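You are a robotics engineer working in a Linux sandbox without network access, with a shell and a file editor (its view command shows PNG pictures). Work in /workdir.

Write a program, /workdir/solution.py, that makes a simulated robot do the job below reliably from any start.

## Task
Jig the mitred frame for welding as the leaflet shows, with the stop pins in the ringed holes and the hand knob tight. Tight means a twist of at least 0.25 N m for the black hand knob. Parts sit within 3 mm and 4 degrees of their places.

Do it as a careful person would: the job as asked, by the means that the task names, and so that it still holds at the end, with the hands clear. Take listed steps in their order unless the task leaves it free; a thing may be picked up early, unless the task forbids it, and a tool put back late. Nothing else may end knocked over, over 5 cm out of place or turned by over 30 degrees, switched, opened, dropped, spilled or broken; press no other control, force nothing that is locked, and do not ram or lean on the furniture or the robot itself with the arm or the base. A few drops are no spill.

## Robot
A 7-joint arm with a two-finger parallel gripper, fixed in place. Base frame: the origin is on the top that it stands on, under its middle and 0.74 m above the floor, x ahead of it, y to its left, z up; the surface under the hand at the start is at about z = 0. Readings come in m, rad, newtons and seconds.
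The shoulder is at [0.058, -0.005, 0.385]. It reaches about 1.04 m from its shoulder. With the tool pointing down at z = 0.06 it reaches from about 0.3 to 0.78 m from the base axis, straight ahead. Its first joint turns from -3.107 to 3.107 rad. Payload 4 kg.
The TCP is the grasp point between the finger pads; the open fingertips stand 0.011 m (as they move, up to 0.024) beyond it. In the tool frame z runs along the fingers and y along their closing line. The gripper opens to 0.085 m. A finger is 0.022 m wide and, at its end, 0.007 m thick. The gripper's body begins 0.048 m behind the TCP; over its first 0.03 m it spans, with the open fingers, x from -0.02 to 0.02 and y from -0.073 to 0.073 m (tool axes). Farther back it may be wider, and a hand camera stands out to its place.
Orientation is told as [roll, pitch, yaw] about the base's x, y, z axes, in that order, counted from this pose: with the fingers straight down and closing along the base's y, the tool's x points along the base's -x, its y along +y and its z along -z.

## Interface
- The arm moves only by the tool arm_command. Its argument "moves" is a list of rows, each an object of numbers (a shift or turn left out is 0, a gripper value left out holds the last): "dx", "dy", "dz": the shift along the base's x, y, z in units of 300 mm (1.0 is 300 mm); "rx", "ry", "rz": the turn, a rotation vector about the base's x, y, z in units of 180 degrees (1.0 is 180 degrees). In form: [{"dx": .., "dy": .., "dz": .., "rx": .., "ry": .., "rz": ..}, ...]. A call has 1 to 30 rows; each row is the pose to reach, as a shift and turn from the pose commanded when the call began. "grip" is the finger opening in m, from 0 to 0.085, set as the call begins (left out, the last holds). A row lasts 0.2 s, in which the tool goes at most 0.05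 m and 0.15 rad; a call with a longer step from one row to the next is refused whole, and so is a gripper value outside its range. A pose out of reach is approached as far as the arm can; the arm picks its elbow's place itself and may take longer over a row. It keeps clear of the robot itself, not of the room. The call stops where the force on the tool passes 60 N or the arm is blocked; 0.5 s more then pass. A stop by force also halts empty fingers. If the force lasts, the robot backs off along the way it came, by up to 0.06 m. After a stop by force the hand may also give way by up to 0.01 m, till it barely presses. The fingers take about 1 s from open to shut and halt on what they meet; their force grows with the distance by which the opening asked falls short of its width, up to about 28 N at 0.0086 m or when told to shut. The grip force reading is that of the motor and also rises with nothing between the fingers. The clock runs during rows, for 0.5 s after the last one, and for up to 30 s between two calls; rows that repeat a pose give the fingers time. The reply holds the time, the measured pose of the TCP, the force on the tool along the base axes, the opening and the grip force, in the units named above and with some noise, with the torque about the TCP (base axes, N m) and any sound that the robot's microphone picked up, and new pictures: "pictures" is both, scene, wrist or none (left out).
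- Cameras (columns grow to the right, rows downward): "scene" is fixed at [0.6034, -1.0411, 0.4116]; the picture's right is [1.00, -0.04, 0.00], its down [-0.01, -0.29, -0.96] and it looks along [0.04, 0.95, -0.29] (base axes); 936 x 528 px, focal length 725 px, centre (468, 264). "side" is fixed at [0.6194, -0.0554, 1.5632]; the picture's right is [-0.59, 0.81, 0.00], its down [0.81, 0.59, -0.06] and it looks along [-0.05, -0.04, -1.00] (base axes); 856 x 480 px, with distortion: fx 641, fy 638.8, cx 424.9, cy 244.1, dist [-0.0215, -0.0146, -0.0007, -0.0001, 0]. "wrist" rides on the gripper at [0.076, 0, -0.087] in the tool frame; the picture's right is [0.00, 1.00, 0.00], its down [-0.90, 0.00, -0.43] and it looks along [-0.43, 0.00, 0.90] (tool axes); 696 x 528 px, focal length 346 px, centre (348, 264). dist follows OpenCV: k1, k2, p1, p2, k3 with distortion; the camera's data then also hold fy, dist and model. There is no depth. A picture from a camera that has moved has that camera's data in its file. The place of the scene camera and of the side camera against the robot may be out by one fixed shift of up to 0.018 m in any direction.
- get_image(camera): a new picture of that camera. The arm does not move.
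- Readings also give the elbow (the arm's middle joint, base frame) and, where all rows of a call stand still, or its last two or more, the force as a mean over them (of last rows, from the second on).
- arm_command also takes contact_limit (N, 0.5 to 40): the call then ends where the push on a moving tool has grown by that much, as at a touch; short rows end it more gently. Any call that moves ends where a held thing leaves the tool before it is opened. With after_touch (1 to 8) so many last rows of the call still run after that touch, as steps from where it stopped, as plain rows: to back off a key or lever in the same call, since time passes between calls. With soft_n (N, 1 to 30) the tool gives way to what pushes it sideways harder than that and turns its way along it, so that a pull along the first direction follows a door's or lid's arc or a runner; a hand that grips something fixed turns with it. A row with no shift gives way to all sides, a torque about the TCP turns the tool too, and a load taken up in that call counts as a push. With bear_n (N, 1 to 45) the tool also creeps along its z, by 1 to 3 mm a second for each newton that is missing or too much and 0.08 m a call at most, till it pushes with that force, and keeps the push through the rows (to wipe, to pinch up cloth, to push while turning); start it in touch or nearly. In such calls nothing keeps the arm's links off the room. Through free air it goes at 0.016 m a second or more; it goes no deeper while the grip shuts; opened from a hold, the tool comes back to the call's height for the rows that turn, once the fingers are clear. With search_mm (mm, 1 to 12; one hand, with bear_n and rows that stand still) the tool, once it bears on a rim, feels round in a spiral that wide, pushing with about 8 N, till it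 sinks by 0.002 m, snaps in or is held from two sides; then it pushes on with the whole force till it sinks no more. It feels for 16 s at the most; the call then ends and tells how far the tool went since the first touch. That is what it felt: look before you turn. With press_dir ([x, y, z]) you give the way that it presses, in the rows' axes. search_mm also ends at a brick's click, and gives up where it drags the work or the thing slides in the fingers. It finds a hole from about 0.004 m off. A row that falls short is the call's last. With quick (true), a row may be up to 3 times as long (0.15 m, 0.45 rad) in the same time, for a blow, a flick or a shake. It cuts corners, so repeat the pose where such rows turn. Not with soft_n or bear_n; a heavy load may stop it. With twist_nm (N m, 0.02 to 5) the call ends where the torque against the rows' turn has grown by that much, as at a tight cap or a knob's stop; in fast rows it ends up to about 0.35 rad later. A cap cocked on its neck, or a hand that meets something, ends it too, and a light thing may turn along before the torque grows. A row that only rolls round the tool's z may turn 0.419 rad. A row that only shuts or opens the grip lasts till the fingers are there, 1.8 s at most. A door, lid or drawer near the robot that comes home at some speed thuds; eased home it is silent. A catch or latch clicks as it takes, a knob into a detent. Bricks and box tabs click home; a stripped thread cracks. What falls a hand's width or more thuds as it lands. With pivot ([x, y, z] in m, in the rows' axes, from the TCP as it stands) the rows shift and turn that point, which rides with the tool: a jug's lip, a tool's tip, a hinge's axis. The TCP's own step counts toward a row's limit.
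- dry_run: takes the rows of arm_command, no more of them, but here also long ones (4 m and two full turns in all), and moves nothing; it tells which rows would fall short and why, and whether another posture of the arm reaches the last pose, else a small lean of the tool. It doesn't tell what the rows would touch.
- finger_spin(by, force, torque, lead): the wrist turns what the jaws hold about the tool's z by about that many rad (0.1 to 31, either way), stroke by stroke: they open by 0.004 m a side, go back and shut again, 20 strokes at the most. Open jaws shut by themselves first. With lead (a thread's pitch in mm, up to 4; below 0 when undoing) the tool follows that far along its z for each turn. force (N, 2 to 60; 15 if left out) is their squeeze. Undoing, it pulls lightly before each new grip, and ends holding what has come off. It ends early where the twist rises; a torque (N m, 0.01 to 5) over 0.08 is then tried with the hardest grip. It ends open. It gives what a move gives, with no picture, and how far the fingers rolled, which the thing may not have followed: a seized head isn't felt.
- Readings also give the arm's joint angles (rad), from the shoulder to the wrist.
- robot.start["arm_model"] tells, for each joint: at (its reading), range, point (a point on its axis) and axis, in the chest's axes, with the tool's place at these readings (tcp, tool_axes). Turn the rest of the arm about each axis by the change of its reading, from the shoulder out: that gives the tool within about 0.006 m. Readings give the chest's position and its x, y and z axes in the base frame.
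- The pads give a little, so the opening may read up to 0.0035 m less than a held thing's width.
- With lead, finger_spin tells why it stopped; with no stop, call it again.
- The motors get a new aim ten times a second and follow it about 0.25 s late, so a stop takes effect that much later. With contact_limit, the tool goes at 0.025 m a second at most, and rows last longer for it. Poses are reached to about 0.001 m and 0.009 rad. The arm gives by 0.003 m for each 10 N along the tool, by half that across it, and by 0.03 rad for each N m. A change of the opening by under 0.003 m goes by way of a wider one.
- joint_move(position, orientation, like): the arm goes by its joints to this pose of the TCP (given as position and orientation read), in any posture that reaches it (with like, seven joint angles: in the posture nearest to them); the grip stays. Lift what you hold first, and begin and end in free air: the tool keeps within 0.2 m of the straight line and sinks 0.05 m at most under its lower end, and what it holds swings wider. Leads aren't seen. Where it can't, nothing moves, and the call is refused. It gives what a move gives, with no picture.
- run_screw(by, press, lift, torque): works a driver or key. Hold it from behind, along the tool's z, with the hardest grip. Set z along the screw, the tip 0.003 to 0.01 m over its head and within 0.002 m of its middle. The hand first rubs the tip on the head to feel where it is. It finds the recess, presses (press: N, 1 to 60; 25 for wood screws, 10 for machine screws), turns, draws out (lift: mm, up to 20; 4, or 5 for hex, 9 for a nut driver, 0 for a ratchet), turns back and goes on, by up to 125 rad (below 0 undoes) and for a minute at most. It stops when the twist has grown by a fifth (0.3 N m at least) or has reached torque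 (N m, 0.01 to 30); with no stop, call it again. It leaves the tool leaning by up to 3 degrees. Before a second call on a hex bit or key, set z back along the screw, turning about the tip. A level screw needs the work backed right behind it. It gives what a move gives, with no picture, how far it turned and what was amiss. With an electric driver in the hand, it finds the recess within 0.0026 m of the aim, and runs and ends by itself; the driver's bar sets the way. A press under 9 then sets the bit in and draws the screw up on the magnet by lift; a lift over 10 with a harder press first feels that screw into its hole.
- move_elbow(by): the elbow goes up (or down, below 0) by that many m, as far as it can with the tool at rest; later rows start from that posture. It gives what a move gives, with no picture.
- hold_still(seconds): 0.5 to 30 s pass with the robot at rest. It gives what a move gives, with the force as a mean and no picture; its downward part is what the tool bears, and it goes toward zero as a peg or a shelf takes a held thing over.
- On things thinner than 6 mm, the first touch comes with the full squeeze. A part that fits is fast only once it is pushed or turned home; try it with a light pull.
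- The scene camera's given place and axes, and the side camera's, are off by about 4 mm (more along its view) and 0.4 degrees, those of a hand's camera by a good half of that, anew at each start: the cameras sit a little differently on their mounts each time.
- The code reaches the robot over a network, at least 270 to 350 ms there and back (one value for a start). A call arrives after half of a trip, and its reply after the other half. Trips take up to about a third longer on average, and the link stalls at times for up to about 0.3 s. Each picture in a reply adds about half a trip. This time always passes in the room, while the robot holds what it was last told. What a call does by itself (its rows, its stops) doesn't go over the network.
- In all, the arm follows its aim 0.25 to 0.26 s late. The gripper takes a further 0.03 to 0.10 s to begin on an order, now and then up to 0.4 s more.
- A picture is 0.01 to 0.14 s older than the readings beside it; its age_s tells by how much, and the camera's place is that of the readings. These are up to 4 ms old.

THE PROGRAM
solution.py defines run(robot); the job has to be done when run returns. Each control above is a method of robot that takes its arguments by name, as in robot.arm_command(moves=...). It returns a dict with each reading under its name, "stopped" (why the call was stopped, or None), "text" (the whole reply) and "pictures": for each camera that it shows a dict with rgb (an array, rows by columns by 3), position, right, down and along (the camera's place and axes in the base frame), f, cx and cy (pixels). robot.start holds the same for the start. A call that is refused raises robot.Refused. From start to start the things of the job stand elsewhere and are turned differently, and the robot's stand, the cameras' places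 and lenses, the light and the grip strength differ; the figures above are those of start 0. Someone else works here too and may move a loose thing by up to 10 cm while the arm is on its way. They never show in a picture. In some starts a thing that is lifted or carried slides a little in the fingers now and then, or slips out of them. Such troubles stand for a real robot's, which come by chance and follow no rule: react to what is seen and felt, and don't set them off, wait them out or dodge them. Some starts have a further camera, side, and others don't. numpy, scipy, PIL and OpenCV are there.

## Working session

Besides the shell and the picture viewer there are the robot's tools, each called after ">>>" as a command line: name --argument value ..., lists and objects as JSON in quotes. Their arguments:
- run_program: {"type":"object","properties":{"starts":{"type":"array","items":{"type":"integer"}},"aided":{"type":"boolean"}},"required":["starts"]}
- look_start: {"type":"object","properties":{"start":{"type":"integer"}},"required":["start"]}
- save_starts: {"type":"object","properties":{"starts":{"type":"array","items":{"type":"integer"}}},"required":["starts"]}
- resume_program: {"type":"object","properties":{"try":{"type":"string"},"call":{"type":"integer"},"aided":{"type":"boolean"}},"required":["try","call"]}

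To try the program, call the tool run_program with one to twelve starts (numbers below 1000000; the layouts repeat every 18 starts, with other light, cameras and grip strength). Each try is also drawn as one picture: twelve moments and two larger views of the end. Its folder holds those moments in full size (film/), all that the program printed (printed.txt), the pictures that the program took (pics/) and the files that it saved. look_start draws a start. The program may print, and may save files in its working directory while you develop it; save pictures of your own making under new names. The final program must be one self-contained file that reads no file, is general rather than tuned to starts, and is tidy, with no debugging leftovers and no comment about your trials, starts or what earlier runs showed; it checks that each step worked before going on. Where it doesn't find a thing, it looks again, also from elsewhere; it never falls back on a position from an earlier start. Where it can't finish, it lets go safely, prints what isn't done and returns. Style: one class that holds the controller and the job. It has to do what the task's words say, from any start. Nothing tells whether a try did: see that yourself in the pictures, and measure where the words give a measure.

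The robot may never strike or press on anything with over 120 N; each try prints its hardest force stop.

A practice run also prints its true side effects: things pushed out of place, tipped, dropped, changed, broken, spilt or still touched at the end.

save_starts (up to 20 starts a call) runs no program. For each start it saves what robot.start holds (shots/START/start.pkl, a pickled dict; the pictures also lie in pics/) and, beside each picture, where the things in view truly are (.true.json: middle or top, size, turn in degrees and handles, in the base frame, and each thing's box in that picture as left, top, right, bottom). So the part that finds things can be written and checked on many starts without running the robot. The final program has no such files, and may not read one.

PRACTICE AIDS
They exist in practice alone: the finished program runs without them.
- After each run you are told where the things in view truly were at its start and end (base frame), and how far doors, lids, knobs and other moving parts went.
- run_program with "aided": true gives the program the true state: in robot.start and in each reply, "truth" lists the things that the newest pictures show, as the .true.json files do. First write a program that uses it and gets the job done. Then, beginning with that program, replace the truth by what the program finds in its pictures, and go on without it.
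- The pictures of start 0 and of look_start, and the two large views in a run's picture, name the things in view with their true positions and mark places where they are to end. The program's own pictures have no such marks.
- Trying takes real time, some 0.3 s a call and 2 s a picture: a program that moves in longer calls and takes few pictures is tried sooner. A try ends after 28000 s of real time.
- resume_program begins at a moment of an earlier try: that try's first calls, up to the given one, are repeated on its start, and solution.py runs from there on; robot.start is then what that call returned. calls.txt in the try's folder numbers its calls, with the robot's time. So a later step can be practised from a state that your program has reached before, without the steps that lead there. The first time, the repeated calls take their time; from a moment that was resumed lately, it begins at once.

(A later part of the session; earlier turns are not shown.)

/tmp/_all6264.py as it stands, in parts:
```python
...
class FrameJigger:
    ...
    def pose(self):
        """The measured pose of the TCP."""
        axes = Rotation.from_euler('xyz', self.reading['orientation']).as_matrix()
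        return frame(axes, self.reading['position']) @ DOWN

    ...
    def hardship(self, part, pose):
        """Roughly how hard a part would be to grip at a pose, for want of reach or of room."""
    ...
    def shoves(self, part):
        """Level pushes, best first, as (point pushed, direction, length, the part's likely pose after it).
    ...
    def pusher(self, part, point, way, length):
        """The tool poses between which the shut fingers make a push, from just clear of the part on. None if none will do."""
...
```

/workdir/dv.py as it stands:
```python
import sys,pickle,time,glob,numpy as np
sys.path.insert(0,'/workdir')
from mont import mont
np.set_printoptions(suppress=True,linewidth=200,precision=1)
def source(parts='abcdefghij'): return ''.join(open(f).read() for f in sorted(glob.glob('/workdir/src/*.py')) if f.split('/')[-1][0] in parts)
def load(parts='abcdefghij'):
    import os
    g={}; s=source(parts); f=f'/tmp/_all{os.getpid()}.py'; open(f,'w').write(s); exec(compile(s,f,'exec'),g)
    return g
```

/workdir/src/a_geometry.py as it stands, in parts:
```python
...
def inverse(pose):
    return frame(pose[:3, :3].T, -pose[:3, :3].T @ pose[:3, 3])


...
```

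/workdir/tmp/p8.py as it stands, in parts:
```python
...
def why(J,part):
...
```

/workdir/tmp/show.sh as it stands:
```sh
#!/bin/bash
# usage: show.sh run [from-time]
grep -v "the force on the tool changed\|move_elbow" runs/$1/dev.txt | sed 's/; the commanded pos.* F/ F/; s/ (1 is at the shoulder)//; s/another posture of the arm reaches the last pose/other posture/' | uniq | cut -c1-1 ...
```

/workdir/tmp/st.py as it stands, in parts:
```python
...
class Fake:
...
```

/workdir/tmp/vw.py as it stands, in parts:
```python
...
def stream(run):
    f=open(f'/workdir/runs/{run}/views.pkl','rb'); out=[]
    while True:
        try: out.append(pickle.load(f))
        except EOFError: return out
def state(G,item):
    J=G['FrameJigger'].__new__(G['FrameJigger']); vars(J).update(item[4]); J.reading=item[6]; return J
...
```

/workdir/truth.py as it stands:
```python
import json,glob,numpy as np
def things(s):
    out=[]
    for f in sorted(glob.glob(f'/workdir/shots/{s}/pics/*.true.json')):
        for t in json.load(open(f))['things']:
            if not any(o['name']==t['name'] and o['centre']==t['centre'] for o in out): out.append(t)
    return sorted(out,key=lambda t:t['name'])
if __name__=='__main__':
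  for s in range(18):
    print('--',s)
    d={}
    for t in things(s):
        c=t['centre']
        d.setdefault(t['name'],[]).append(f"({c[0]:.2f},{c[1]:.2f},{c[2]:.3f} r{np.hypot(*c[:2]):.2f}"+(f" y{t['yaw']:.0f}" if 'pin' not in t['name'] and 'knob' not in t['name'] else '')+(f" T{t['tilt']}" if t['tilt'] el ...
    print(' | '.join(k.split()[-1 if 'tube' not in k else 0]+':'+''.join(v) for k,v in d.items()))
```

```bash
cd /workdir; tmp/show.sh 018_start54 | head -150; cat tmp/ks0.txt
```

```text
[   9.8 c3 v0]  unwound [0.808, 0.321, -0.093, 1.663, 0.031, 1.159, 2.232]
[  74.5 c35 v14] survey 12 plate (456.2,3.8,41.9) -45.00 mount [ 77.3  -4.  -89. ] ['stand', 'plate', 'leaflet', 'wall', 'rack', 'cradle', 'clutter'] [] lacks []
[  94.4 c37 v14]  plan bridge lean12 roll76 grip(-24.0,-3.6,17.1) open48 slide5 goal(0.0,0.0,30.0) err(1.3,0.2,-0.1) tilt 0/0 dyaw -0.4
[  94.4 c37 v14]  plan knob None err(0.6,1.7,-0.1) tilt 0/0
[  94.4 c38 v14]  plan knob lean15 roll-54 grip(4.6,1.9,25.3) open59 slide5 goal(-461.4,42.4,-28.0) err(0.6,1.7,-0.1) tilt 0/0
[ 108.0 c44 v16] inspect pin (236.5,169.1,12.2) moved(-0.5,-0.1,0.0) q0.98 err(-0.1,0.0,0.2) tilt 90/90 known 12
[ 108.0 c44 v16]  plan pin None err(-0.1,0.0,0.2) tilt 90/90
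[ 118.8 c51 v18] inspect pin (295.7,137.6,29.9) moved(-0.3,-0.1,0.0) q0.98 err(0.4,-0.5,-0.1) tilt 0/0 known 12
[ 118.8 c52 v18]  plan pin lean0 roll-35 grip(0.0,-0.0,22.0) open43 slide0 goal(100.0,100.0,10.0) err(0.4,-0.5,-0.1) tilt 0/0
[ 124.8 c55 v19]  plan pin lean0 roll-37 grip(0.0,0.0,22.0) open43 slide0 goal(100.0,100.0,10.0) err(0.4,-0.3,-0.1) tilt 0/0
[ 139.8 c65 v19]  picked w 0.0249 T [-0.03, -0.02, -0.01]
[ 145.5 c67 v20]  held saw(-0.5,0.2) -2.0deg q0.99 kept err(1.4,0.1,0.0) tilt 0/0
[ 156.0 c74 v20]  let go (100.3,100.3,10.2)
[ 171.0 c83 v22] inspect pin (388.0,209.2,29.0) moved(-0.3,0.2,0.0) q0.90 err(-0.4,0.4,-1.0) tilt 23/23 known 12
[ 171.0 c84 v22]  plan pin lean16 roll-66 grip(-1.2,0.0,21.9) open43 slide0 goal(-100.0,100.0,10.0) err(-0.4,0.4,-1.0) tilt 23/23
[ 176.1 c87 v23]  plan pin lean16 roll-63 grip(-2.1,0.0,18.9) open43 slide0 goal(-100.0,100.0,10.0) err(-0.4,0.4,-1.0) tilt 23/23
[ 193.2 c98 v23]  picked w 0.0242 T [-0.01, 0.0, -0.01]
[ 199.1 c100 v24]  held saw(-0.1,0.1) 0.7deg q0.83 kept err(0.2,0.3,-0.4) tilt 0/1
[ 208.3 c106 v24]  let go (-99.4,99.9,9.1)
[ 220.6 c114 v26] inspect pin (333.3,316.2,29.9) moved(-0.5,0.1,-0.0) q0.95 err(-0.2,0.3,-0.1) tilt 0/0 known 12
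[ 220.6 c115 v26]  plan pin lean0 roll-5 grip(0.0,0.0,22.0) open43 slide0 goal(100.0,-100.0,10.0) err(-0.2,0.3,-0.1) tilt 0/0
[ 226.2 c118 v27]  plan pin lean0 roll-6 grip(0.0,-0.0,22.0) open43 slide0 goal(100.0,-100.0,10.0) err(-0.2,0.4,-0.1) tilt 0/0
[ 240.5 c127 v27]  picked w 0.0249 T [0.02, 0.01, -0.01]
[ 247.8 c129 v28]  held saw(-0.2,0.5) -1.1deg q0.99 kept err(0.4,0.2,0.1) tilt 0/1
[ 256.9 c135 v28]  let go (100.4,-99.4,9.7)
[ 272.2 c143 v30] inspect pin (392.4,351.8,29.9) moved(-0.0,0.3,-0.0) q0.97 err(0.3,0.2,-0.1) tilt 0/0 known 12
[ 272.2 c144 v30]  plan pin lean0 roll5 grip(0.0,0.0,22.0) open43 slide0 goal(150.0,0.0,10.0) err(0.3,0.2,-0.1) tilt 0/0
[ 277.2 c147 v31]  plan pin lean0 roll6 grip(-0.0,0.0,22.0) open43 slide0 goal(150.0,0.0,10.0) err(0.3,0.2,-0.1) tilt 0/0
[ 287.3 c153 v31]  picked w 0.0248 T [-0.02, 0.02, -0.01]
[ 297.4 c156 v32]  held saw(-0.3,0.7) -1.2deg q0.99 kept err(0.3,-0.4,0.2) tilt 0/0
[ 310.2 c165 v32]  let go (150.8,-0.4,10.1)
[ 326.0 c173 v34] inspect pin (177.8,329.7,29.9) moved(-0.6,-0.0,-0.0) q0.98 err(0.1,-0.3,-0.1) tilt 0/0 known 12
[ 326.0 c174 v34]  plan pin lean0 roll-1 grip(0.0,0.0,22.0) open43 slide0 goal(-150.0,0.0,10.0) err(0.1,-0.3,-0.1) tilt 0/0
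[ 331.9 c177 v35]  plan pin lean0 roll-0 grip(0.0,0.0,22.0) open43 slide0 goal(-150.0,0.0,10.0) err(0.1,-0.2,-0.1) tilt 0/0
[ 346.9 c187 v35]  picked w 0.025 T [-0.04, 0.01, 0.02]
[ 351.9 c189 v36]  held saw(-0.0,0.2) -1.2deg q0.89 kept err(-0.0,0.3,0.0) tilt 0/1
[ 361.1 c195 v36]  let go (-150.3,0.4,10.1)
[ 373.6 c203 v38] inspect pin (235.9,169.0,12.2) moved(-0.6,0.2,-0.0) q0.97 err(-0.6,0.2,0.2) tilt 90/90 known 12
[ 373.6 c203 v38]  plan pin None err(-0.6,0.2,0.2) tilt 90/90
[ 373.6 c204 v38]  plan pin lean14 roll24 grip(21.0,-0.0,12.0) open43 slide5 goal(-390.7,183.8,-29.5) err(-0.6,0.2,0.2) tilt 90/90
[ 389.8 c207 v39]  plan pin lean18 roll15 grip(20.3,0.0,6.6) open43 slide5 goal(-390.7,183.8,-29.5) err(-0.3,0.3,0.3) tilt 90/90
[ 409.4 c220 v39]  picked w 0.0249 T [0.0, 0.04, 0.0]
[ 414.5 c222 v40]  held saw(-0.3,0.8) -0.1deg q0.82 kept err(-0.1,-0.2,0.1) tilt 90/90
[ 428.2 c232 v40]  let go (-390.7,184.6,-29.7)
[ 442.0 c241 v42] inspect pin (310.6,410.6,12.2) moved(1.8,-3.0,0.1) q0.99 err(0.4,0.6,-0.6) tilt 90/90 known 12
[ 442.0 c241 v42]  plan pin None err(0.4,0.6,-0.6) tilt 90/90
[ 442.0 c242 v42]  plan pin lean6 roll-25 grip(17.0,0.0,12.0) open43 slide0 goal(-461.4,254.5,-29.5) err(0.4,0.6,-0.6) tilt 90/90
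[ 459.4 c245 v43]  plan pin lean6 roll-33 grip(17.0,-0.0,12.0) open43 slide0 goal(-461.4,254.5,-29.5) err(0.4,0.5,-0.6) tilt 90/90
[ 472.6 c253 v43]  picked w 0.0249 T [-0.02, 0.02, 0.04]
[ 476.7 c255 v44]  held saw(-0.3,0.5) 0.4deg q0.83 kept err(-0.3,0.3,-0.4) tilt 90/90
[ 488.1 c263 v44]  let go (-461.3,255.9,-29.2)
[ 500.9 c272 v46] inspect pin (311.0,510.9,12.7) moved(-3.4,1.8,-0.5) q0.99 err(0.6,0.6,-0.8) tilt 90/90 known 12
[ 500.9 c273 v46]  plan pin lean45 roll-8 grip(14.8,0.0,26.8) open43 slide0 goal(-100.0,-100.0,10.0) err(0.6,0.6,-0.8) tilt 90/90
[ 505.1 c275 v47]  plan pin None err(0.5,0.6,-0.6) tilt 90/90
[ 505.1 c276 v47]  plan pin lean7 roll-8 grip(17.0,-0.0,12.0) open43 slide0 goal(-532.1,183.8,-29.5) err(0.5,0.6,-0.6) tilt 90/90
[ 522.0 c279 v48]  plan pin lean45 roll-8 grip(14.8,0.0,26.8) open43 slide0 goal(-461.4,113.1,-12.0) err(0.3,0.5,-0.7) tilt 90/90
   TROUBLE the pin slipped from the fingers c290
      c291 arm_command {'contact_limit': 6} stopped in row 1: the held thing left the tool F [-0.8, 0.0, 0.0] w 0.0001
[ 552.2 c298 v50] inspect pin (307.4,510.8,33.2) moved(-1.3,-3.2,-20.9) q0.95 err(0.1,0.6,0.3) tilt 90/90 known 12
[ 563.6 c305 v52] inspect pin (306.1,507.6,12.3) moved(0.1,0.1,0.0) q0.99 err(0.2,0.7,0.3) tilt 90/90 known 12
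[ 563.6 c306 v52]  plan pin lean45 roll-5 grip(14.8,-0.0,26.8) open43 slide0 goal(-100.0,-100.0,10.0) err(0.2,0.7,0.3) tilt 90/90
[ 568.2 c309 v53]  plan pin lean45 roll-7 grip(14.8,-0.0,26.8) open43 slide0 goal(-100.0,-100.0,10.0) err(0.1,0.7,0.2) tilt 90/90
[ 586.1 c321 v53]  picked w 0.0246 T [-0.01, 0.01, -0.01]
[ 596.4 c324 v54]  held saw(2.0,1.0) -0.6deg q0.98 UPDATED err(0.2,0.1,-0.0) tilt 1/1
[ 609.4 c333 v54]  let go (-100.2,-100.1,9.8)
[ 624.3 c342 v56] verified [0, 2, 2, 1, 1]
[ 635.4 c348 v58] inspect long (693.7,-294.3,12.4) moved(0.6,1.0,0.0) q0.65 err(0.1,1.0,-0.6) tilt 0/0 dyaw 0.5 known 12
[ 635.4 c349 v58]  plan long lean0 roll75 grip(-0.0,0.0,16.5) open43 slide0 goal(0.0,75.0,12.5) err(0.1,1.0,-0.6) tilt 0/0 dyaw 0.5
[ 643.0 c352 v59]  plan long lean0 roll76 grip(0.0,0.0,16.5) open43 slide0 goal(0.0,75.0,12.5) err(0.8,1.1,-0.6) tilt 0/0 dyaw 0.8
[ 654.8 c359 v59]  picked w 0.0252 T [0.0, 0.0, 0.01]
[ 674.3 c369 v59]  let go (0.4,75.4,13.5)
[ 682.6 c374 v60]  check long BAD (-2.0,0.7,-0.0) q0.79 err(-1.0,0.0,-0.6) tilt 0/0 dyaw -0.6
[ 692.3 c381 v62] inspect long (508.3,58.7,54.4) moved(0.8,-0.2,0.0) q0.85 err(-0.3,0.4,-0.6) tilt 0/0 dyaw -0.2 known 12
[ 692.3 c382 v62]  plan long lean0 roll-53 grip(-0.0,-0.0,16.5) open43 slide5 goal(0.0,75.0,12.5) err(-0.3,0.4,-0.6) tilt 0/0 dyaw -0.2
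[ 700.5 c385 v63]  plan long lean0 roll-52 grip(-0.0,0.0,16.5) open43 slide5 goal(0.0,75.0,12.5) err(-0.1,0.3,-0.6) tilt 0/0 dyaw -0.1
[ 716.5 c396 v63]  let go (0.4,74.7,12.3)
[ 724.9 c401 v64]  check long OK (-0.6,0.1,-0.0) q0.79 err(-1.7,0.2,-0.6) tilt 0/0 dyaw -0.5
[ 735.1 c407 v66] inspect long (872.4,-341.7,12.4) moved(1.1,0.5,-0.0) q0.65 err(0.5,0.7,-0.6) tilt 0/0 dyaw 0.2 known 12
[ 735.1 c407 v66]  plan long None err(0.5,0.7,-0.6) tilt 0/0 dyaw 0.2
[ 759.2 c417 v67]  shoved long (-77.1,46.2,0.0) lean [43.1 -1.5 -2. ]
[ 770.8 c424 v69] inspect long (796.5,-295.1,12.4) moved(17.3,10.9,0.0) q0.69 err(1.0,0.4,-0.6) tilt 0/0 dyaw 0.3 known 12
[ 770.8 c425 v69]  plan long lean28 roll-121 grip(-9.4,0.0,17.7) open43 slide0 goal(-0.0,-75.0,12.5) err(1.0,0.4,-0.6) tilt 0/0 dyaw 0.3
[ 781.8 c429 v70]  plan long lean28 roll-121 grip(-9.4,0.0,17.7) open43 slide0 goal(-0.0,-75.0,12.5) err(-0.4,0.3,-0.6) tilt 0/0 dyaw -0.4
[ 793.9 c436 v70]  picked w 0.0249 T [-0.02, 0.04, 0.0]
[ 819.5 c450 v70]  let go (0.6,-74.3,12.2)
[ 828.4 c455 v71]  check long OK (0.6,-0.2,-0.0) q0.86 err(0.3,-0.2,-0.6) tilt 0/0 dyaw -0.2
[ 849.2 c467 v75] inspect long (508.9,57.3,54.4) moved(0.6,-1.1,0.0) q0.83 err(-0.5,-0.1,-0.6) tilt 0/0 dyaw -0.0 known 12
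[ 849.2 c467 v75] verified [0, 0, 2, 1, 1]
[ 859.7 c473 v77] inspect short (787.3,-43.8,12.4) moved(0.4,0.8,-0.0) q0.87 err(0.9,0.3,-0.6) tilt 0/0 dyaw 0.8 known 12
[ 859.7 c474 v77]  plan short lean7 roll66 grip(32.0,0.0,16.4) open43 slide0 goal(124.7,0.0,12.5) err(0.9,0.3,-0.6) tilt 0/0 dyaw 0.8
[ 868.0 c477 v78]  plan short lean7 roll66 grip(32.0,0.0,16.4) open43 slide0 goal(124.7,0.0,12.5) err(0.4,0.5,-0.6) tilt 0/0 dyaw 0.4
[ 884.2 c488 v78]  picked w 0.0248 T [-0.02, 0.02, -0.02]
[ 903.0 c498 v78]  let go (125.4,0.9,12.7)
[ 909.7 c503 v79]  check short OK (-0.6,0.9,-0.0) q0.62 err(0.9,0.1,-0.6) tilt 0/0 dyaw 0.5
[ 920.7 c510 v81] inspect short (432.1,-243.4,12.4) moved(0.7,0.1,0.0) q0.53 err(-0.1,0.8,-0.6) tilt 0/0 dyaw -0.0 known 12
[ 920.7 c511 v81]  plan short lean0 roll42 grip(30.0,-0.0,20.0) open43 slide0 goal(-124.7,0.0,12.5) err(-0.1,0.8,-0.6) tilt 0/0 dyaw -0.0
[ 926.5 c514 v82]  plan short lean0 roll42 grip(30.0,0.0,20.0) open43 slide0 goal(-124.7,0.0,12.5) err(0.4,0.6,-0.6) tilt 0/0 dyaw 0.3
[ 937.9 c521 v82]  picked w 0.0247 T [0.02, -0.05, 0.0]
[ 957.2 c531 v82]  let go (-123.7,1.0,13.3)
[ 964.6 c536 v83]  check short OK (-0.0,-0.5,-0.0) q0.76 err(-0.7,0.2,-0.6) tilt 0/0 dyaw -0.4
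[ 974.0 c542 v85]  verify long q0.91 off(0.4,0.6,0.0) s1.00 err(0.1,-0.6,-0.6) tilt 0/0 dyaw 0.3
[ 974.0 c542 v85]  verify long q0.85 off(0.6,0.7,0.0) s0.98 err(-0.5,0.8,-0.6) tilt 0/0 dyaw 0.1
[ 974.0 c542 v85]  verify short q0.78 off(1.3,0.7,0.0) s1.00 err(0.1,-0.1,-0.6) tilt 0/0 dyaw -0.1
[ 974.0 c542 v85]  verify short q0.82 off(1.7,1.7,0.0) s1.00 err(1.0,-1.1,-0.6) tilt 0/0 dyaw -0.1
[ 974.0 c542 v85] verified [0, 0, 0, 1, 1]
[ 985.9 c548 v87] inspect bridge (153.3,195.2,16.9) moved(-0.5,-0.1,0.0) q0.98 err(0.8,0.1,-0.1) tilt 0/0 dyaw -0.4 known 12
[ 985.9 c549 v87]  plan bridge lean12 roll76 grip(-24.0,-4.2,19.6) open42 slide5 goal(0.0,0.0,30.0) err(0.8,0.1,-0.1) tilt 0/0 dyaw -0.4
[ 991.6 c552 v88]  plan bridge lean12 roll76 grip(-24.0,-4.2,19.6) open42 slide5 goal(0.0,0.0,30.0) err(0.2,0.7,-0.1) tilt 0/0 dyaw -0.3
[1007.1 c562 v88]  picked w 0.0311 T [-0.06, -0.03, -0.02]
[1016.8 c565 v89]  held saw(1.0,0.6) -0.4deg q0.77 kept err(0.6,0.5,1.5) tilt 0/5 dyaw 0.1
[1027.3 c572 v89]  let go (0.3,1.0,32.5)
[1033.9 c577 v90]  check bridge OK (0.2,-0.1,-0.0) q1.00 err(-0.6,-0.1,-0.1) tilt 0/0 dyaw -0.1
[1041.2 c583 v92] verified [0, 0, 0, 0, 1]
[1053.9 c590 v94] inspect knob (248.6,71.7,13.9) moved(-0.3,-2.0,0.0) q0.46 err(0.3,-0.3,-0.1) tilt 0/0 known 12
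[1053.9 c590 v94]  plan knob None err(0.3,-0.3,-0.1) tilt 0/0
[1053.9 c591 v94]  plan knob lean15 roll-51 grip(4.6,1.9,25.3) open59 slide5 goal(104.3,-240.4,-28.0) err(0.3,-0.3,-0.1) tilt 0/0
[1067.0 c595 v95]  plan knob lean12 roll-62 grip(-0.0,2.9,20.7) open59 slide5 goal(104.3,-240.4,-28.0) err(0.7,0.1,-0.1) tilt 0/0
[1084.2 c605 v95]  picked w 0.0424 T [-0.05, -0.03, 0.0]
[1100.1 c613 v95]  let go (105.6,-239.9,-28.1)
[1113.5 c622 v97] inspect knob (361.3,-240.5,13.8) moved(-1.3,0.2,0.1) q0.57 err(0.0,-0.4,-0.1) tilt 0/0 known 12
[1113.5 c623 v97]  plan knob lean0 roll3 grip(0.0,0.0,21.0) open59 slide0 goal(0.0,0.0,58.0) err(0.0,-0.4,-0.1) tilt 0/0
[1118.9 c626 v98]  plan knob lean0 roll-4 grip(0.0,0.0,21.0) open59 slide0 goal(0.0,0.0,58.0) err(0.1,-0.4,-0.1) tilt 0/0
[1136.5 c637 v98]  picked w 0.0407 T [-0.01, 0.01, 0.0]
[1136.5 c637 v98] FORCED DROP
   TROUBLE the knob slipped from the fingers c638
[1149.2 c646 v100] inspect knob (339.2,-240.5,93.6) moved(116.7,38.1,-79.7) q0.51 err(-3.0,-4.4,-2.1) tilt 0/54 known 12
[1160.0 c652 v102] inspect knob (456.0,-202.4,13.9) moved(1.5,2.3,-0.0) q0.49 err(-1.5,-2.2,-2.1) tilt 0/54 known 12
[1160.0 c653 v102]  plan knob lean0 roll73 grip(-0.0,0.0,21.0) open59 slide5 goal(0.0,0.0,58.0) err(-1.5,-2.2,-2.1) tilt 0/54
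[1171.4 c657 v103]  plan knob lean0 roll72 grip(0.0,0.0,21.0) open59 slide12 goal(0.0,0.0,58.0) err(-0.9,-2.4,-2.1) tilt 0/54
[1184.9 c665 v103]  picked w 0.0428 T [0.01, 0.0, 0.0]
[1199.1 c674 v103]  let go (-0.7,-0.1,58.9)
      c675 finger_spin {'by': 25, 'force': 20, 'torque': 0.5, 'lead': 1.25} the grip shut on nothing F [-0.1, -0.3, -0.3] w 0.0001
   TROUBLE the knob did not come tight c677
[1264.0 c683 v105] inspect knob (456.1,3.2,98.1) NOT FOUND known 11
[1272.6 c686 v105]  unwound [0.51, 0.513, 0.22, 1.955, 0.297, 0.81, -0.524]
[1304.3 c702 v113] searched; lacks ['knob']
[1321.2 c705 v113]  unwound [0.955, 0.417, 0.192, 1.543, -0.154, 0.726, 0.129]
[1358.9 c725 v123] searched; lacks []
[1385.7 c731 v125] inspect knob (519.8,-14.8,58.2) NOT FOUND known 11
[1396.4 c735 v125]  unwound [-0.201, 0.546, 0.106, 2.136, -0.904, 0.447, 0.307]
[1428.2 c751 v133] searched; lacks []
[1454.5 c757 v135] inspect knob (519.9,-14.7,58.2) moved(1.0,-0.3,-0.0) q0.38 err(0.9,-0.0,0.2) tilt 55/55 known 12
[1454.5 c757 v135]  plan knob None err(0.9,-0.0,0.2) tilt 55/55
[1454.5 c758 v135]  plan knob lean38 roll109 grip(-18.0,-0.0,7.0) open53 slide0 goal(245.7,-99.0,-21.5) err(0.9,-0.0,0.2) tilt 55/55
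   TROUBLE the knob is no longer where it was c761
[1493.4 c768 v138] inspect knob (520.9,-15.0,58.2) NOT FOUND known 11
[1506.0 c772 v138]  unwound [0.23, 0.871, 0.201, 1.361, 0.058, 1.19, 1.442]
[1543.8 c792 v148] searched; lacks []
[1574.8 c798 v150] inspect knob (519.4,-15.2,58.2) NOT FOUND known 11
[1584.6 c802 v150]  unwound [0.499, 0.567, 0.384, 2.136, 0.281, 0.291, 0.309]
0 ok 898s cpu36 aside(pin 0>0 11s) noaside(long 1s) shove(long 90mm -48deg lean0.75,-0.0 0s) aside(knob 1>1 4s)
1 ok 819s cpu33 "the pin caught on something" noaside(long 1s) shove(long 73mm -36deg lean0.37,-0.0 0s)
2 ok 776s cpu22 noaside(short 3s) shove(short 110mm 0deg lean0.00,0.0 1s)
3 ok 798s cpu14 aside(short 1>1 1s)
4 ok 731s cpu11 
5 FAIL 318s cpu313 noaside(pin 16s) shove(pin 30mm 0deg lean-0.15,-0.0 4s) noaside(pin 15s) shove(pin 30mm 0deg lean-0.40,-0.1 5s) noaside(pin 14s) "the pin can be neither gripped nor pushed" noaside(pin 15s) "the pin can be neither gripped nor pushed" noaside(pin 15s) "the pin can be neither gripped nor pushed" noaside(pin 15s) "the pin can be neither gripped nor pushed" noaside(pin 15s) "the pin can be neither gripped nor pushed" noaside(pin 13s) "the pin can be neither gripped nor pushed" noaside(pin 15s) "the pin can be neither gripped nor pushed" "Giving up: a step kept going wrong." "Not fitted: 1 pin, 2 long, 2 short, 1 bridge, 1 knob."
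6 ok 857s cpu33 noaside(short 4s) shove(short 150mm 0deg lean-0.04,0.2 2s) aside(knob 1>1 3s)
7 ok 816s cpu17 aside(knob 1>1 2s)
8 ok 809s cpu17 aside(knob 1>1 2s)
9 FAIL 606s cpu114 "the pin caught on something" noaside(knob 6s) "the knob can be neither gripped nor pushed" noaside(knob 6s) "the knob can be neither gripped nor pushed" noaside(knob 6s) "the knob can be neither gripped nor pushed" noaside(knob 6s) "the knob can be neither gripped nor pushed" noaside(knob 7s) "the knob can be neither gripped nor pushed" noaside(knob 6s) "the knob can be neither gripped nor pushed" noaside(knob 6s) "the knob can be neither gripped nor pushed" "Giving up: a step kept going wrong." "Not fitted: 1 knob."
10 ok 781s cpu18 aside(knob 1>1 2s)
11 ok 811s cpu33 aside(pin 0>0 10s) noaside(long 1s) shove(long 90mm -48deg lean0.60,-0.0 0s)
12 ok 772s cpu24 noaside(long 2s) shove(long 90mm -48deg lean0.60,0.0 0s)
13 ok 832s cpu37 "the pin caught on something" noaside(long 1s) shove(long 56mm -24deg lean0.37,-0.0 0s)
14 ok 752s cpu19 
15 ok 802s cpu23 aside(knob 1>1 3s)
16 ok 819s cpu22 noaside(short 2s) shove(short 69mm 49deg lean0.45,0.0 0s) aside(knob 1>1 2s)
17 ok 766s cpu21 noaside(long 1s) shove(long 90mm -48deg lean0.37,-0.0 0s)
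```

```bash
cd /workdir; tmp/show.sh 018_start59 | head -90
```

```text
[   8.8 c3 v0]  unwound [1.197, 0.408, -0.072, 1.484, 0.03, 1.25, 1.869]
[  72.1 c35 v14] survey 12 plate (314.6,74.5,42.8) -44.89 mount [ 74.8   2.6 -88.8] ['stand', 'plate', 'leaflet', 'wall', 'rack', 'cradle', 'clutter'] [] lacks []
[  89.6 c37 v14]  plan bridge lean7 roll30 grip(14.1,0.0,17.4) open48 slide22 goal(0.0,0.0,30.0) err(-0.2,-0.5,0.8) tilt 0/0 dyaw -0.0
[  89.6 c38 v14]  plan knob lean0 roll7 grip(0.0,0.0,21.0) open59 slide0 goal(0.0,0.0,58.0) err(1.4,0.1,0.8) tilt 0/0
[ 101.5 c45 v16] inspect pin (174.6,204.1,13.1) moved(0.3,-0.1,0.1) q0.92 err(-0.0,-0.0,0.2) tilt 90/90 known 12
[ 101.5 c45 v16]  plan pin None err(-0.0,-0.0,0.2) tilt 90/90
[ 112.2 c51 v18] inspect pin (123.2,250.9,30.8) moved(0.4,0.1,-0.0) q0.92 err(-0.4,0.0,0.8) tilt 0/0 known 12
[ 112.2 c52 v18]  plan pin lean0 roll-3 grip(0.0,-0.0,22.0) open43 slide0 goal(100.0,100.0,10.0) err(-0.4,0.0,0.8) tilt 0/0
[ 117.8 c55 v19]  plan pin lean0 roll0 grip(0.0,0.0,22.0) open43 slide0 goal(100.0,100.0,10.0) err(-0.2,0.0,0.8) tilt 0/0
[ 133.0 c65 v19]  picked w 0.0245 T [0.0, 0.01, 0.0]
[ 139.6 c67 v20]  held saw(0.1,0.7) -1.0deg q0.99 kept err(0.4,0.1,0.9) tilt 0/0
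[ 151.3 c75 v20]  let go (99.7,100.3,10.3)
[ 167.2 c84 v22] inspect pin (319.7,372.2,30.8) moved(0.6,-0.5,-0.0) q0.93 err(0.3,-0.3,0.8) tilt 0/0 known 12
[ 167.2 c85 v22]  plan pin lean0 roll1 grip(0.0,0.0,22.0) open43 slide0 goal(150.0,0.0,10.0) err(0.3,-0.3,0.8) tilt 0/0
[ 172.6 c88 v23]  plan pin lean0 roll1 grip(0.0,-0.0,22.0) open43 slide0 goal(150.0,0.0,10.0) err(0.3,-0.2,0.8) tilt 0/0
[ 189.0 c99 v23]  picked w 0.0247 T [0.0, 0.04, 0.01]
[ 196.0 c101 v24]  held saw(-0.5,0.7) -0.4deg q0.99 kept err(0.2,-0.3,1.1) tilt 0/1
[ 208.9 c110 v24]  let go (149.9,-0.4,10.0)
[ 223.7 c118 v26] inspect pin (249.8,398.5,30.8) moved(0.3,-0.3,-0.0) q0.95 err(0.1,0.2,0.8) tilt 0/0 known 12
[ 223.7 c119 v26]  plan pin lean0 roll-3 grip(-0.0,0.0,22.0) open43 slide0 goal(-100.0,100.0,10.0) err(0.1,0.2,0.8) tilt 0/0
[ 229.2 c122 v27]  plan pin lean0 roll-4 grip(0.0,-0.0,22.0) open43 slide0 goal(-100.0,100.0,10.0) err(0.2,0.2,0.8) tilt 0/0
[ 243.1 c131 v27]  picked w 0.0251 T [-0.03, 0.0, -0.01]
[ 247.4 c133 v28]  held saw(-0.0,0.3) -0.1deg q0.82 kept err(-0.4,-0.7,0.5) tilt 0/0
[ 259.4 c141 v28]  let go (-100.0,100.1,10.1)
[ 273.7 c150 v30] inspect pin (284.0,471.1,30.8) moved(0.4,0.5,-0.0) q0.88 err(0.5,-0.4,0.8) tilt 0/0 known 12
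[ 273.7 c151 v30]  plan pin lean0 roll-1 grip(0.0,0.0,22.0) open43 slide0 goal(100.0,-100.0,10.0) err(0.5,-0.4,0.8) tilt 0/0
[ 278.9 c154 v31]  plan pin lean0 roll-4 grip(0.0,0.0,22.0) open43 slide0 goal(100.0,-100.0,10.0) err(0.6,-0.2,0.8) tilt 0/0
[ 290.4 c161 v31]  picked w 0.0247 T [0.01, 0.02, 0.03]
[ 300.9 c164 v32]  held saw(-0.1,0.6) -1.0deg q0.97 kept err(0.2,0.2,1.1) tilt 0/1
[ 314.0 c173 v32]  let go (100.0,-100.6,10.0)
[ 330.7 c181 v34] inspect pin (152.0,506.1,30.8) moved(0.5,0.2,-0.0) q0.88 err(0.6,0.2,0.8) tilt 0/0 known 12
[ 330.7 c182 v34]  plan pin lean7 roll-2 grip(1.2,-0.0,21.9) open43 slide0 goal(-150.0,0.0,10.0) err(0.6,0.2,0.8) tilt 0/0
[ 336.5 c185 v35]  plan pin lean7 roll0 grip(1.2,-0.0,21.9) open43 slide0 goal(-150.0,0.0,10.0) err(0.7,0.6,0.8) tilt 0/0
[ 349.4 c193 v35]  picked w 0.0243 T [0.0, 0.03, -0.01]
[ 355.1 c195 v36]  held saw(0.1,0.0) -0.6deg q0.96 kept err(-0.5,0.3,0.3) tilt 0/0
[ 366.7 c203 v36]  let go (-149.6,-0.1,10.1)
[ 381.8 c212 v38] inspect pin (175.0,204.0,13.2) moved(0.1,0.6,0.0) q0.97 err(0.1,0.5,0.2) tilt 90/90 known 12
[ 381.8 c212 v38]  plan pin None err(0.1,0.5,0.2) tilt 90/90
[ 381.8 c213 v38]  plan bridge lean7 roll30 grip(14.1,0.0,17.4) open48 slide22 goal(0.0,0.0,30.0) err(-0.2,-0.5,0.8) tilt 0/0 dyaw -0.0
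[ 381.8 c213 v38]  plan pin None err(0.1,0.5,0.2) tilt 90/90
[ 452.7 c224 v39]  shoved pin (-18.6,-23.5,0.0) lean [-12.8  -0.  -88.8]
[ 460.9 c230 v41] inspect pin (156.4,181.0,13.2) moved(6.0,4.0,-0.1) q0.92 err(0.4,-0.0,1.1) tilt 90/90 known 12
[ 460.9 c230 v41]  plan pin None err(0.4,-0.0,1.1) tilt 90/90
[ 460.9 c231 v41]  plan bridge lean7 roll30 grip(14.1,0.0,17.4) open48 slide22 goal(0.0,0.0,30.0) err(-0.2,-0.5,0.8) tilt 0/0 dyaw -0.0
[ 460.9 c231 v41]  plan pin None err(0.4,-0.0,1.1) tilt 90/90
[ 535.3 c243 v42]  shoved pin (-17.2,-24.6,0.0) lean [-19.   -7.6  78.6]
[ 545.5 c250 v44] inspect pin (145.2,160.4,13.1) moved(6.7,4.6,0.0) q0.88 err(-0.2,1.0,1.2) tilt 90/90 known 12
[ 545.5 c250 v44]  plan pin None err(-0.2,1.0,1.2) tilt 90/90
      dry: row 1, 2, 3, 4, 5, 6 (row 1: the arm would meet the robot's body; short by 0.053 m and 0.157 rad; other posture)
      dry: row 1, 2, 3, 4, 5, 6 (row 1: the arm would meet the robot's body; short by 0.056 m and 0.175 rad; other posture)
      dry: row 1, 2, 3, 4, 5, 6 (row 1: the arm would meet the robot's body; short by 0.053 m and 0.157 rad; other posture)
      dry: row 1, 2, 3, 4, 5, 6 (row 1: the arm would meet the robot's body; short by 0.056 m and 0.175 rad; other posture)
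      dry: row 1, 2, 3, 4, 5, 6 (row 1: the arm would meet the robot's body; short by 0.053 m and 0.157 rad; other posture)
      dry: row 1, 2, 3, 4, 5, 6 (row 1: the arm would meet the robot's body; short by 0.058 m and 0.175 rad; other posture)
      dry: row 1, 2, 3, 4, 5, 6 (row 1: the arm would meet the robot's body; short by 0.017 m and 0.052 rad; other posture)
      dry: row 1, 2, 3, 4, 5, 6 (row 1: the arm would meet the robot's body; short by 0.051 m and 0.157 rad; other posture)
      dry: row 1, 2, 3, 4, 5, 6 (row 1: the arm would meet the robot's body; short by 0.053 m and 0.157 rad; other posture)
      dry: row 1, 2, 3, 4, 5, 6 (row 1: the arm would meet the robot's body; short by 0.051 m and 0.157 rad; other posture)
      dry: row 1, 2, 3, 4, 5, 6 (row 1: the arm would meet the robot's body; short by 0.058 m and 0.175 rad; other posture)
      dry: row 1, 2, 3, 4, 5, 6 (row 1: the arm would meet the robot's body; short by 0.017 m and 0.052 rad; other posture)
      dry: row 1, 2, 3, 4, 5, 6 (row 1: the arm would meet the robot's body; short by 0.056 m and 0.175 rad; other posture)
      dry: row 1, 2, 3, 4, 5, 6 (row 1: the arm would meet the robot's body; short by 0.053 m and 0.157 rad; other posture)
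      dry: row 1, 2, 3, 4, 5, 6 (row 1: the arm would meet the robot's body; short by 0.016 m and 0.052 rad; other posture)
      dry: row 1, 2, 3, 4, 5, 6 (row 1: the arm would meet the robot's body; short by 0.051 m and 0.157 rad; other posture)
      dry: row 1, 2, 3, 4, 5, 6 (row 1: the arm would meet the robot's body; short by 0.015 m and 0.052 rad; other posture)
      dry: row 1, 2, 3, 4, 5, 6 (row 1: the arm would meet the robot's body; short by 0.049 m and 0.175 rad; other posture)
      dry: row 1, 2, 3, 4, 5, 6 (row 1: the arm would meet the robot's body; short by 0.051 m and 0.157 rad; other posture)
      dry: row 1, 2, 3, 4, 5, 6 (row 1: the arm would meet the robot's body; short by 0.048 m and 0.157 rad; other posture)
      dry: row 1, 2, 3, 4, 5, 6 (row 1: the arm would meet the robot's body; short by 0.051 m and 0.157 rad; other posture)
      dry: row 1, 2, 3, 4, 5, 6 (row 1: the arm would meet the robot's body; short by 0.056 m and 0.175 rad; other posture)
      dry: row 1, 2, 3, 4, 5, 6 (row 1: the arm would meet the robot's body; short by 0.053 m and 0.157 rad; other posture)
      dry: row 1, 2, 3, 4, 5, 6 (row 1: the arm would meet the robot's body; short by 0.052 m and 0.157 rad; other posture)
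[ 545.5 c275 v44]  plan bridge None err(-0.2,-0.5,0.8) tilt 0/0 dyaw -0.0
      dry: row 1, 2, 3, 4, 5, 6, 7 (row 1: the arm would meet the robot's body; short by 0.056 m and 0.175 rad; other posture)
      dry: row 1, 2, 3, 4, 5, 6, 7 (row 1: the arm would meet the robot's body; short by 0.053 m and 0.157 rad; other posture)
      dry: row 1, 2, 3, 4, 5, 6, 7 (row 1: the arm would meet the robot's body; short by 0.058 m and 0.175 rad; other posture)
      dry: row 1, 2, 3, 4, 5, 6, 7 (row 1: the arm would meet the robot's body; short by 0.053 m and 0.157 rad; other posture)
      dry: row 1, 2, 3, 4, 5, 6, 7 (row 1: the arm would meet the robot's body; short by 0.058 m and 0.175 rad; other posture)
      dry: row 1, 2, 3, 4, 5, 6, 7 (row 1: the arm would meet the robot's body; short by 0.056 m and 0.175 rad; other posture)
      dry: row 1, 2, 3, 4, 5, 6, 7 (row 1: the arm would meet the robot's body; short by 0.052 m and 0.157 rad; other posture)
      dry: row 1, 2, 3, 4, 5, 6, 7 (row 1: the arm would meet the robot's body; short by 0.058 m and 0.175 rad; other posture)
      dry: row 1, 2, 3, 4, 5, 6, 7, 8 (row 1: the arm would meet the robot's body; short by 0.016 m and 0.052 rad; other posture)
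      dry: row 3, 4, 5, 6, 7, 8, 9, 10, 11, 12, 13, 14, 15, 16, 17, 18, 19 (row 3: the arm would meet the robot's body; short by 0.026 m and 0.367 rad; another posture of the arm re
      dry: row 1, 2, 3, 4, 5, 6, 7 (row 1: the arm would meet the robot's body; short by 0.052 m and 0.157 rad; other posture)
      dry: row 1, 2, 3, 4, 5, 6, 7 (row 1: the arm would meet the robot's body; short by 0.058 m and 0.175 rad; other posture)
      dry: row 1, 2, 3, 4, 5, 6, 7, 8 (row 1: the arm would meet the robot's body; short by 0.016 m and 0.052 rad; other posture)
      dry: row 1, 2, 3, 4, 5, 6, 7 (row 1: the arm would meet the robot's body; short by 0.053 m and 0.157 rad; other posture)
      dry: row 3, 4, 5, 6, 7, 8, 9, 10, 11, 12, 13, 14, 15, 16, 17, 18, 19 (row 3: the arm would meet the robot's body; short by 0.026 m and 0.367 rad; another posture of the arm re
      dry: row 1, 2, 3, 4, 5, 6, 7 (row 1: the arm would meet the robot's body; short by 0.058 m and 0.175 rad; other posture)
      dry: row 1, 2, 3, 4, 5, 6, 7, 8 (row 1: the arm would meet the robot's body; short by 0.016 m and 0.052 rad; other posture)
```

```bash
cd /workdir; ls runs/018_start59/ runs/018_start59/film shots/5 shots/5/pics; cat tmp/p8.py tmp/p9.py tmp/p1.py; python3 - <<'E'
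import cv2,glob,numpy as np
fs=sorted(glob.glob('/workdir/runs/018_start59/pics/*_wrist.png'),key=lambda f:int(f.split('/')[-1].split('_')[0]))
ims=[cv2.imread(fs[i]) for i in (15,16,37,43)]
cv2.imwrite('/workdir/tmp/o.png',np.vstack([np.hstack(ims[:2]),np.hstack(ims[2:])]))
E
```

```text
runs/018_start59/:
calls.txt
dev.txt
film
film.png
pics
printed.txt
solution.py
steps.pkl
views.pkl

runs/018_start59/film:
00_0s.png
01_28s.png
02_65s.png
03_101s.png
04_146s.png
05_182s.png
06_256s.png
07_317s.png
08_453s.png
09_570s.png
10_818s.png
11_870s.png

shots/5:
pics
start.pkl

shots/5/pics:
000_scene.json
000_scene.png
000_scene.true.json
000_side.json
000_side.png
000_side.true.json
000_wrist.json
000_wrist.png
000_wrist.true.json
from p1 import *
def why(J,part):
    how=HANDLING[part.kind]; solids=J.solids(part); tools=(part.pose@how.turns)[:,None]@how.tools; c=strain(tools)
    out=[]
    for a,g in zip(*np.nonzero(np.isfinite(c))):
        t=tools[a,g]; op=how.widths[g]+2*how.gaps[g]
        r=min(J.room([t],hand_skin(round(op,3)),solids),J.room([t],hand_skin(how.widths[g]),solids))
        out.append((r,a,g,op))
    out.sort(reverse=True); print('finite',len(out))
    for r,a,g,op in out[:8]:
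        t=tools[a,g]; h=hand_skin(round(op,3)); P=apply(t,h[:,:3]); d=[(distance(P,s)-h[:,3]).min() for s in J.fixtures.values()]
        print(f'{r*1000:.1f}',polar(t).round(2).tolist(),round(op,3),'fits',J.fits(t,op,solids,[-t[:3,2]]),np.isfinite(strain(t@shift(z=-STAND_OFF))),dict(zip(J.fixtures,(np.array(d)*1000).round(1).tolist())),J.way_out(part.kind,part.pose,t,how.widths[g],solids))
if __name__=='__main__':
    J=synth(9); k=[p for p in J.parts if p.kind=='knob'][0]; why(J,k); print(J.plate[:3,3])
    import pickle
    for t in things(9):
        if 'plate' in t['name']: print(t)
from ks import *
# only the shoves: fit everything before the kind, then fetch
def quick(s,kind):
    W=World(synth(s),s,0); J=Ideal(W); W.J=J; J.reading=W.reply(); J.survey(); t0=time.time()
    Ideal.run.__globals__['print']=lambda x:W.say('"'+x+'"')
    for k in PARTS[:PARTS.index(kind)]:
        for i,(p,q) in enumerate(zip([p for p in J.parts if p.kind==k],[p for p in W.parts if p.kind==k])): p.slot=i; p.pose=J.slot_pose(k,i); q.pose=p.pose.copy()
    try:
        for _ in range(14):
            if J.open_slots(kind): J.attempt(J.fetch,kind)
    except Trouble as e: W.say('GAVE UP')
    sys.stdout.write(f"{s} {kind} open{J.open_slots(kind)} cpu{time.time()-t0:.0f} "+' '.join(W.log)+'\n'); sys.stdout.flush()
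for a in sys.argv[1:]:
    if ':' in a: quick(int(a.split(':')[0]),a.split(':')[1])
import sys; sys.path.insert(0,'/workdir')
from dv import *
globals().update(load())
from truth import things
START=pickle.load(open('/workdir/shots/0/start.pkl','rb'))
class Fake:
    start=START
    class Refused(Exception): pass
    def dry_run(s,moves): return {}
def mk(kind,pose): return SimpleNamespace(kind=kind,pose=pose,slot=None,lost=False,put_off=False,dragged=False,share=1)
def put_at(J,pose):
    J.reading=dict(J.reading,position=pose[:3,3].tolist(),orientation=Rotation.from_matrix((pose@DOWN)[:3,:3]).as_euler('xyz').tolist(),width=0.04)
def synth(s):
    J=FrameJigger(Fake()); T=things(s); tp=lambda t: shift(*t['centre'])@turn(Z*np.radians(t['yaw']))
    b=[t for t in T if 'bridge' in t['name']][0]; yaw=np.radians(-45 if b['yaw']>-60 else -90)
    J.plate=shift(*b['centre'][:2],0.042)@turn(Z*yaw)@shift(0.35,0.075)
    if s==0: J.plate=shift(0.456,0.003,0.042)@turn(Z*yaw)
    base=J.plate@shift(z=-0.042)
    J.fixtures['plate']=placed(J.plate,MODELS['plate'].solids); J.fixtures['rack']=placed(base@shift(-0.298,0.06,0.011),MODELS['rack'].solids)
    lf=[t for t in T if 'leaf' in t['name']]
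    L=(shift(*lf[0]['centre'][:2])@turn(Z*np.radians(lf[0]['yaw']))) if lf else base@shift(0,0.3)
    J.fixtures['leaflet']=placed(L,MODELS['leaflet'].solids); J.fixtures['wall']=placed(base,[box((-1.5,0.43,0),(1.5,0.7,1.2))])
    J.bench=cv2.convexHull(np.float32(apply(base,face(0.7,0.43,0))[:,:2]))[:,0]
    for t in T:
        for k in PARTS:
            if k in t['name'] and not (k=='pin' and 'pin' not in t['name'].split()):
                p=tp(t)@turn(-X*np.radians(t['tilt']))
                if k in('long','short'): p[2,3]=0.0125
                J.parts.append(mk(k,p))
                if k=='bridge': J.fixtures['cradle']=placed(p,CRADLE)
    put_at(J,from_polar(0,0.35,0.2,0,0,0))
    return J
if __name__=='__main__':
  for s in map(int,sys.argv[1:]):
    J=synth(s); o=[]; t0=time.time()
    for kind in PARTS:
        how=HANDLING[kind]; todo=[p for p in J.parts if p.kind==kind]
        while todo:
            part=todo.pop(0); t=time.time()
            goals=[J.slot_pose(kind,sl)@sp for sl in J.open_slots(kind) for sp in how.slot_turns]
            plan=J.plan(part,goals,kind=='knob'); tag=''
            if plan is None and todo and not part.put_off: part.put_off=True; todo.append(part); continue
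            if plan is None:
                tag='R'; plan=J.plan(part,J.free_spots(part))
            if plan is None: o.append(f'{kind}:NONE'); sl=J.open_slots(kind)[0]
            else:
                lean=np.degrees(np.arccos(-plan.tool[2,2])); g=inverse(plan.start)@plan.tool
                sl=min(J.open_slots(kind),key=lambda sl:np.linalg.norm((J.slot_pose(kind,sl)-plan.goal)[:3,3]))
                if lean>1 or tag or plan.slide.any() or plan.opening-plan.width<0.017: o.append(f"{kind}:{tag}(lean{lean:.0f} w{plan.width*1000:.0f} gap{(plan.opening-plan.width)*500:.1f} sl{np.linalg.norm(plan.slide)*1000:.0f} {time.time()-t:.1f}s)")
            part.slot=sl; part.pose=J.slot_pose(kind,sl)
    print(s,f'{time.time()-t0:.0f}s',' '.join(o))
```

View /workdir/tmp/o.png

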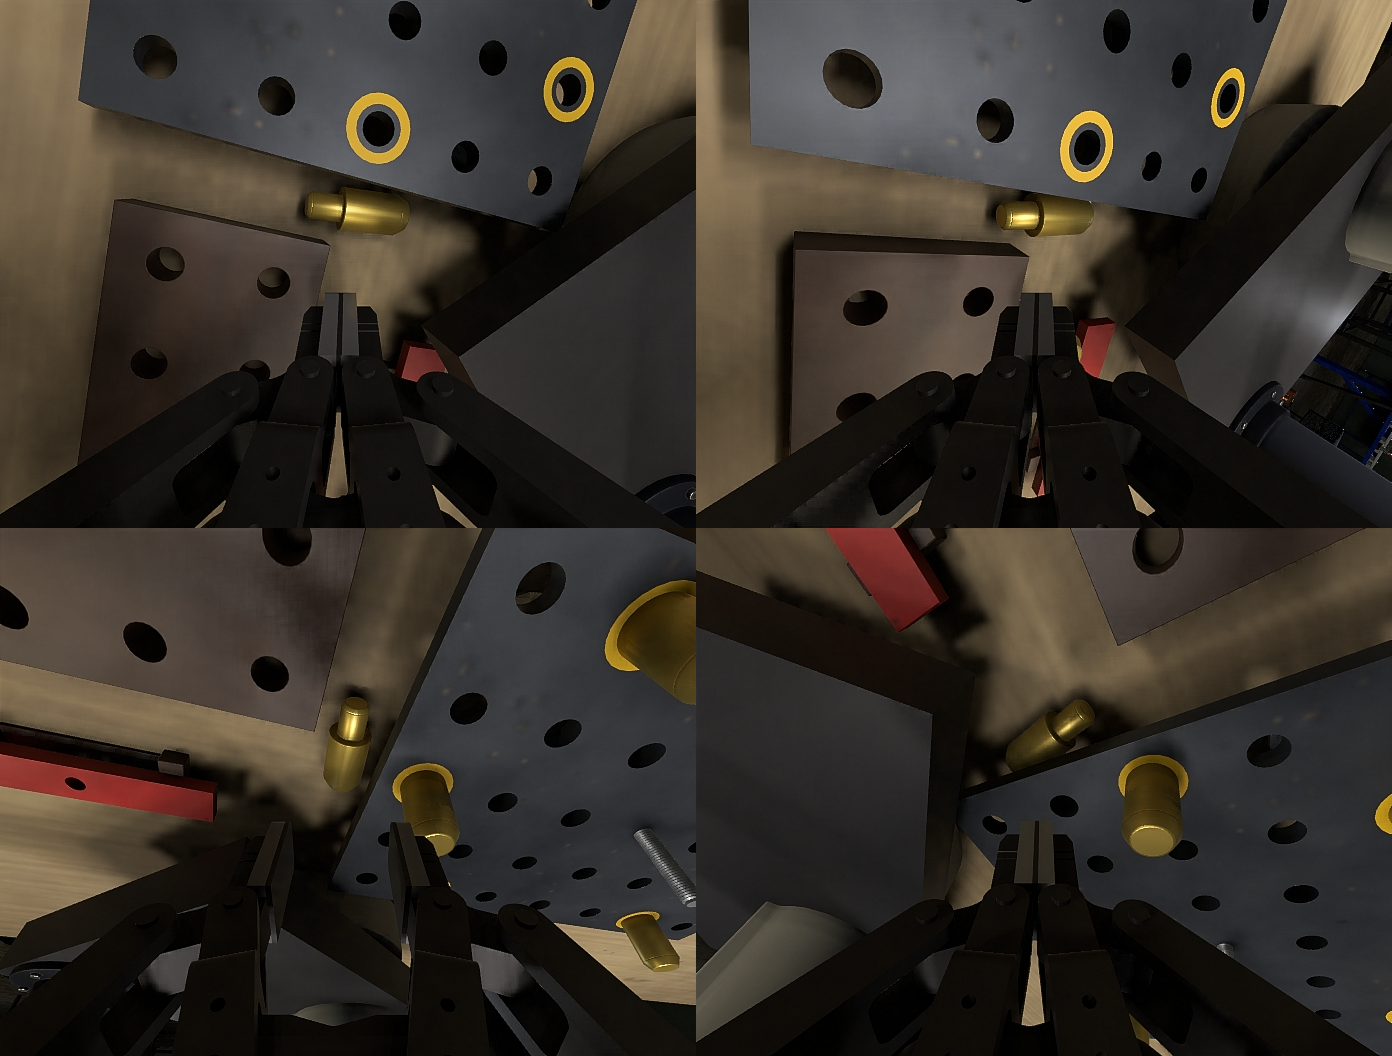

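```bash
cd /workdir/tmp; cat > p10.py <<'E'
from p8 import *
from vw import stream,state
G=globals()
S=stream('018_start59'); J=state(G,S[15]); J.robot=Fake()
k=[p for p in J.parts if p.kind=='pin' and p.pose[2,2]<0.5][0]
print((inverse(J.plate)@k.pose).round(3)); why(J,k)
t0=time.time()
for point,way,length,after in J.shoves(k)[:14]:
    print(way.round(2),(way@J.plate[:3,:3]).round(2),round(length,2),round(J.hardship(k,after),2),J.pusher(k,point,way,length) is not None)
print(time.time()-t0)
E
python3 p10.py
```

```text
[[ 0.   1.   0.1 -0.2]
 [ 0.   0.1 -1.  -0. ]
 [-1.   0.  -0.  -0. ]
 [ 0.   0.   0.   1. ]]
finite 4890
0.6 [0.96, 0.26, 0.03, -0.09, 0.09, -1.67] 0.067 fits False True {'stand': 0.8, 'plate': 1.5, 'leaflet': 151.9, 'wall': 360.3, 'rack': 2.5, 'cradle': 85.7, 'clutter': 304.8} None
0.6 [0.96, 0.26, 0.03, -0.09, 0.09, 1.47] 0.067 fits False True {'stand': 0.8, 'plate': 1.5, 'leaflet': 151.9, 'wall': 360.3, 'rack': 2.5, 'cradle': 85.7, 'clutter': 304.8} None
0.1 [1.05, 0.3, 0.03, -0.21, 0.03, 1.41] 0.067 fits False True {'stand': 2.3, 'plate': 6.1, 'leaflet': 150.5, 'wall': 326.6, 'rack': 0.1, 'cradle': 86.2, 'clutter': 289.8} None
0.1 [1.05, 0.3, 0.03, -0.21, 0.03, -1.73] 0.067 fits False True {'stand': 2.3, 'plate': 6.1, 'leaflet': 150.5, 'wall': 326.6, 'rack': 0.1, 'cradle': 86.2, 'clutter': 289.8} None
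-0.3 [1.05, 0.3, 0.03, -0.21, 0.03, 1.41] 0.072 fits False True {'stand': 0.8, 'plate': 6.3, 'leaflet': 148.6, 'wall': 326.6, 'rack': -0.3, 'cradle': 86.8, 'clutter': 289.5} None
-0.3 [1.05, 0.3, 0.03, -0.21, 0.03, -1.73] 0.072 fits False True {'stand': 0.8, 'plate': 6.3, 'leaflet': 148.6, 'wall': 326.6, 'rack': -0.3, 'cradle': 86.8, 'clutter': 289.5} None
-0.5 [0.86, 0.26, 0.03, -0.1, 0.16, 1.65] 0.067 fits False True {'stand': 7.9, 'plate': -0.5, 'leaflet': 153.2, 'wall': 357.6, 'rack': -0.0, 'cradle': 89.4, 'clutter': 306.6} None
-0.5 [0.86, 0.26, 0.03, -0.1, 0.16, -1.49] 0.067 fits False True {'stand': 7.9, 'plate': -0.5, 'leaflet': 153.2, 'wall': 357.6, 'rack': -0.0, 'cradle': 89.4, 'clutter': 306.6} None
[0.8 0.6 0. ] [0.2 1.  0. ] 0.03 2.64 False
[0.9 0.4 0. ] [0.4 0.9 0. ] 0.03 2.64 False
[1.  0.1 0. ] [0.6 0.8 0. ] 0.03 2.64 False
[ 1.  -0.1  0. ] [0.8 0.6 0. ] 0.03 2.64 False
[ 0.9 -0.4  0. ] [0.9 0.4 0. ] 0.03 2.65 False
[ 0.8 -0.6  0. ] [1.  0.1 0. ] 0.03 2.65 False
[ 0.6 -0.8  0. ] [ 1.  -0.2  0. ] 0.03 2.66 False
[-1.  -0.1  0. ] [-0.6 -0.8  0. ] 0.03 2.69 False
[ 0.4 -0.9  0. ] [ 0.9 -0.4  0. ] 0.03 2.7 False
[0.8 0.6 0. ] [0.2 1.  0. ] 0.05 2.64 False
[0.9 0.4 0. ] [0.4 0.9 0. ] 0.05 2.64 False
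[1.  0.1 0. ] [0.6 0.8 0. ] 0.05 2.64 False
[ 1.  -0.1  0. ] [0.8 0.6 0. ] 0.05 2.64 False
[ 0.1 -1.   0. ] [ 0.8 -0.6  0. ] 0.03 2.75 False
6.9987359046936035
```

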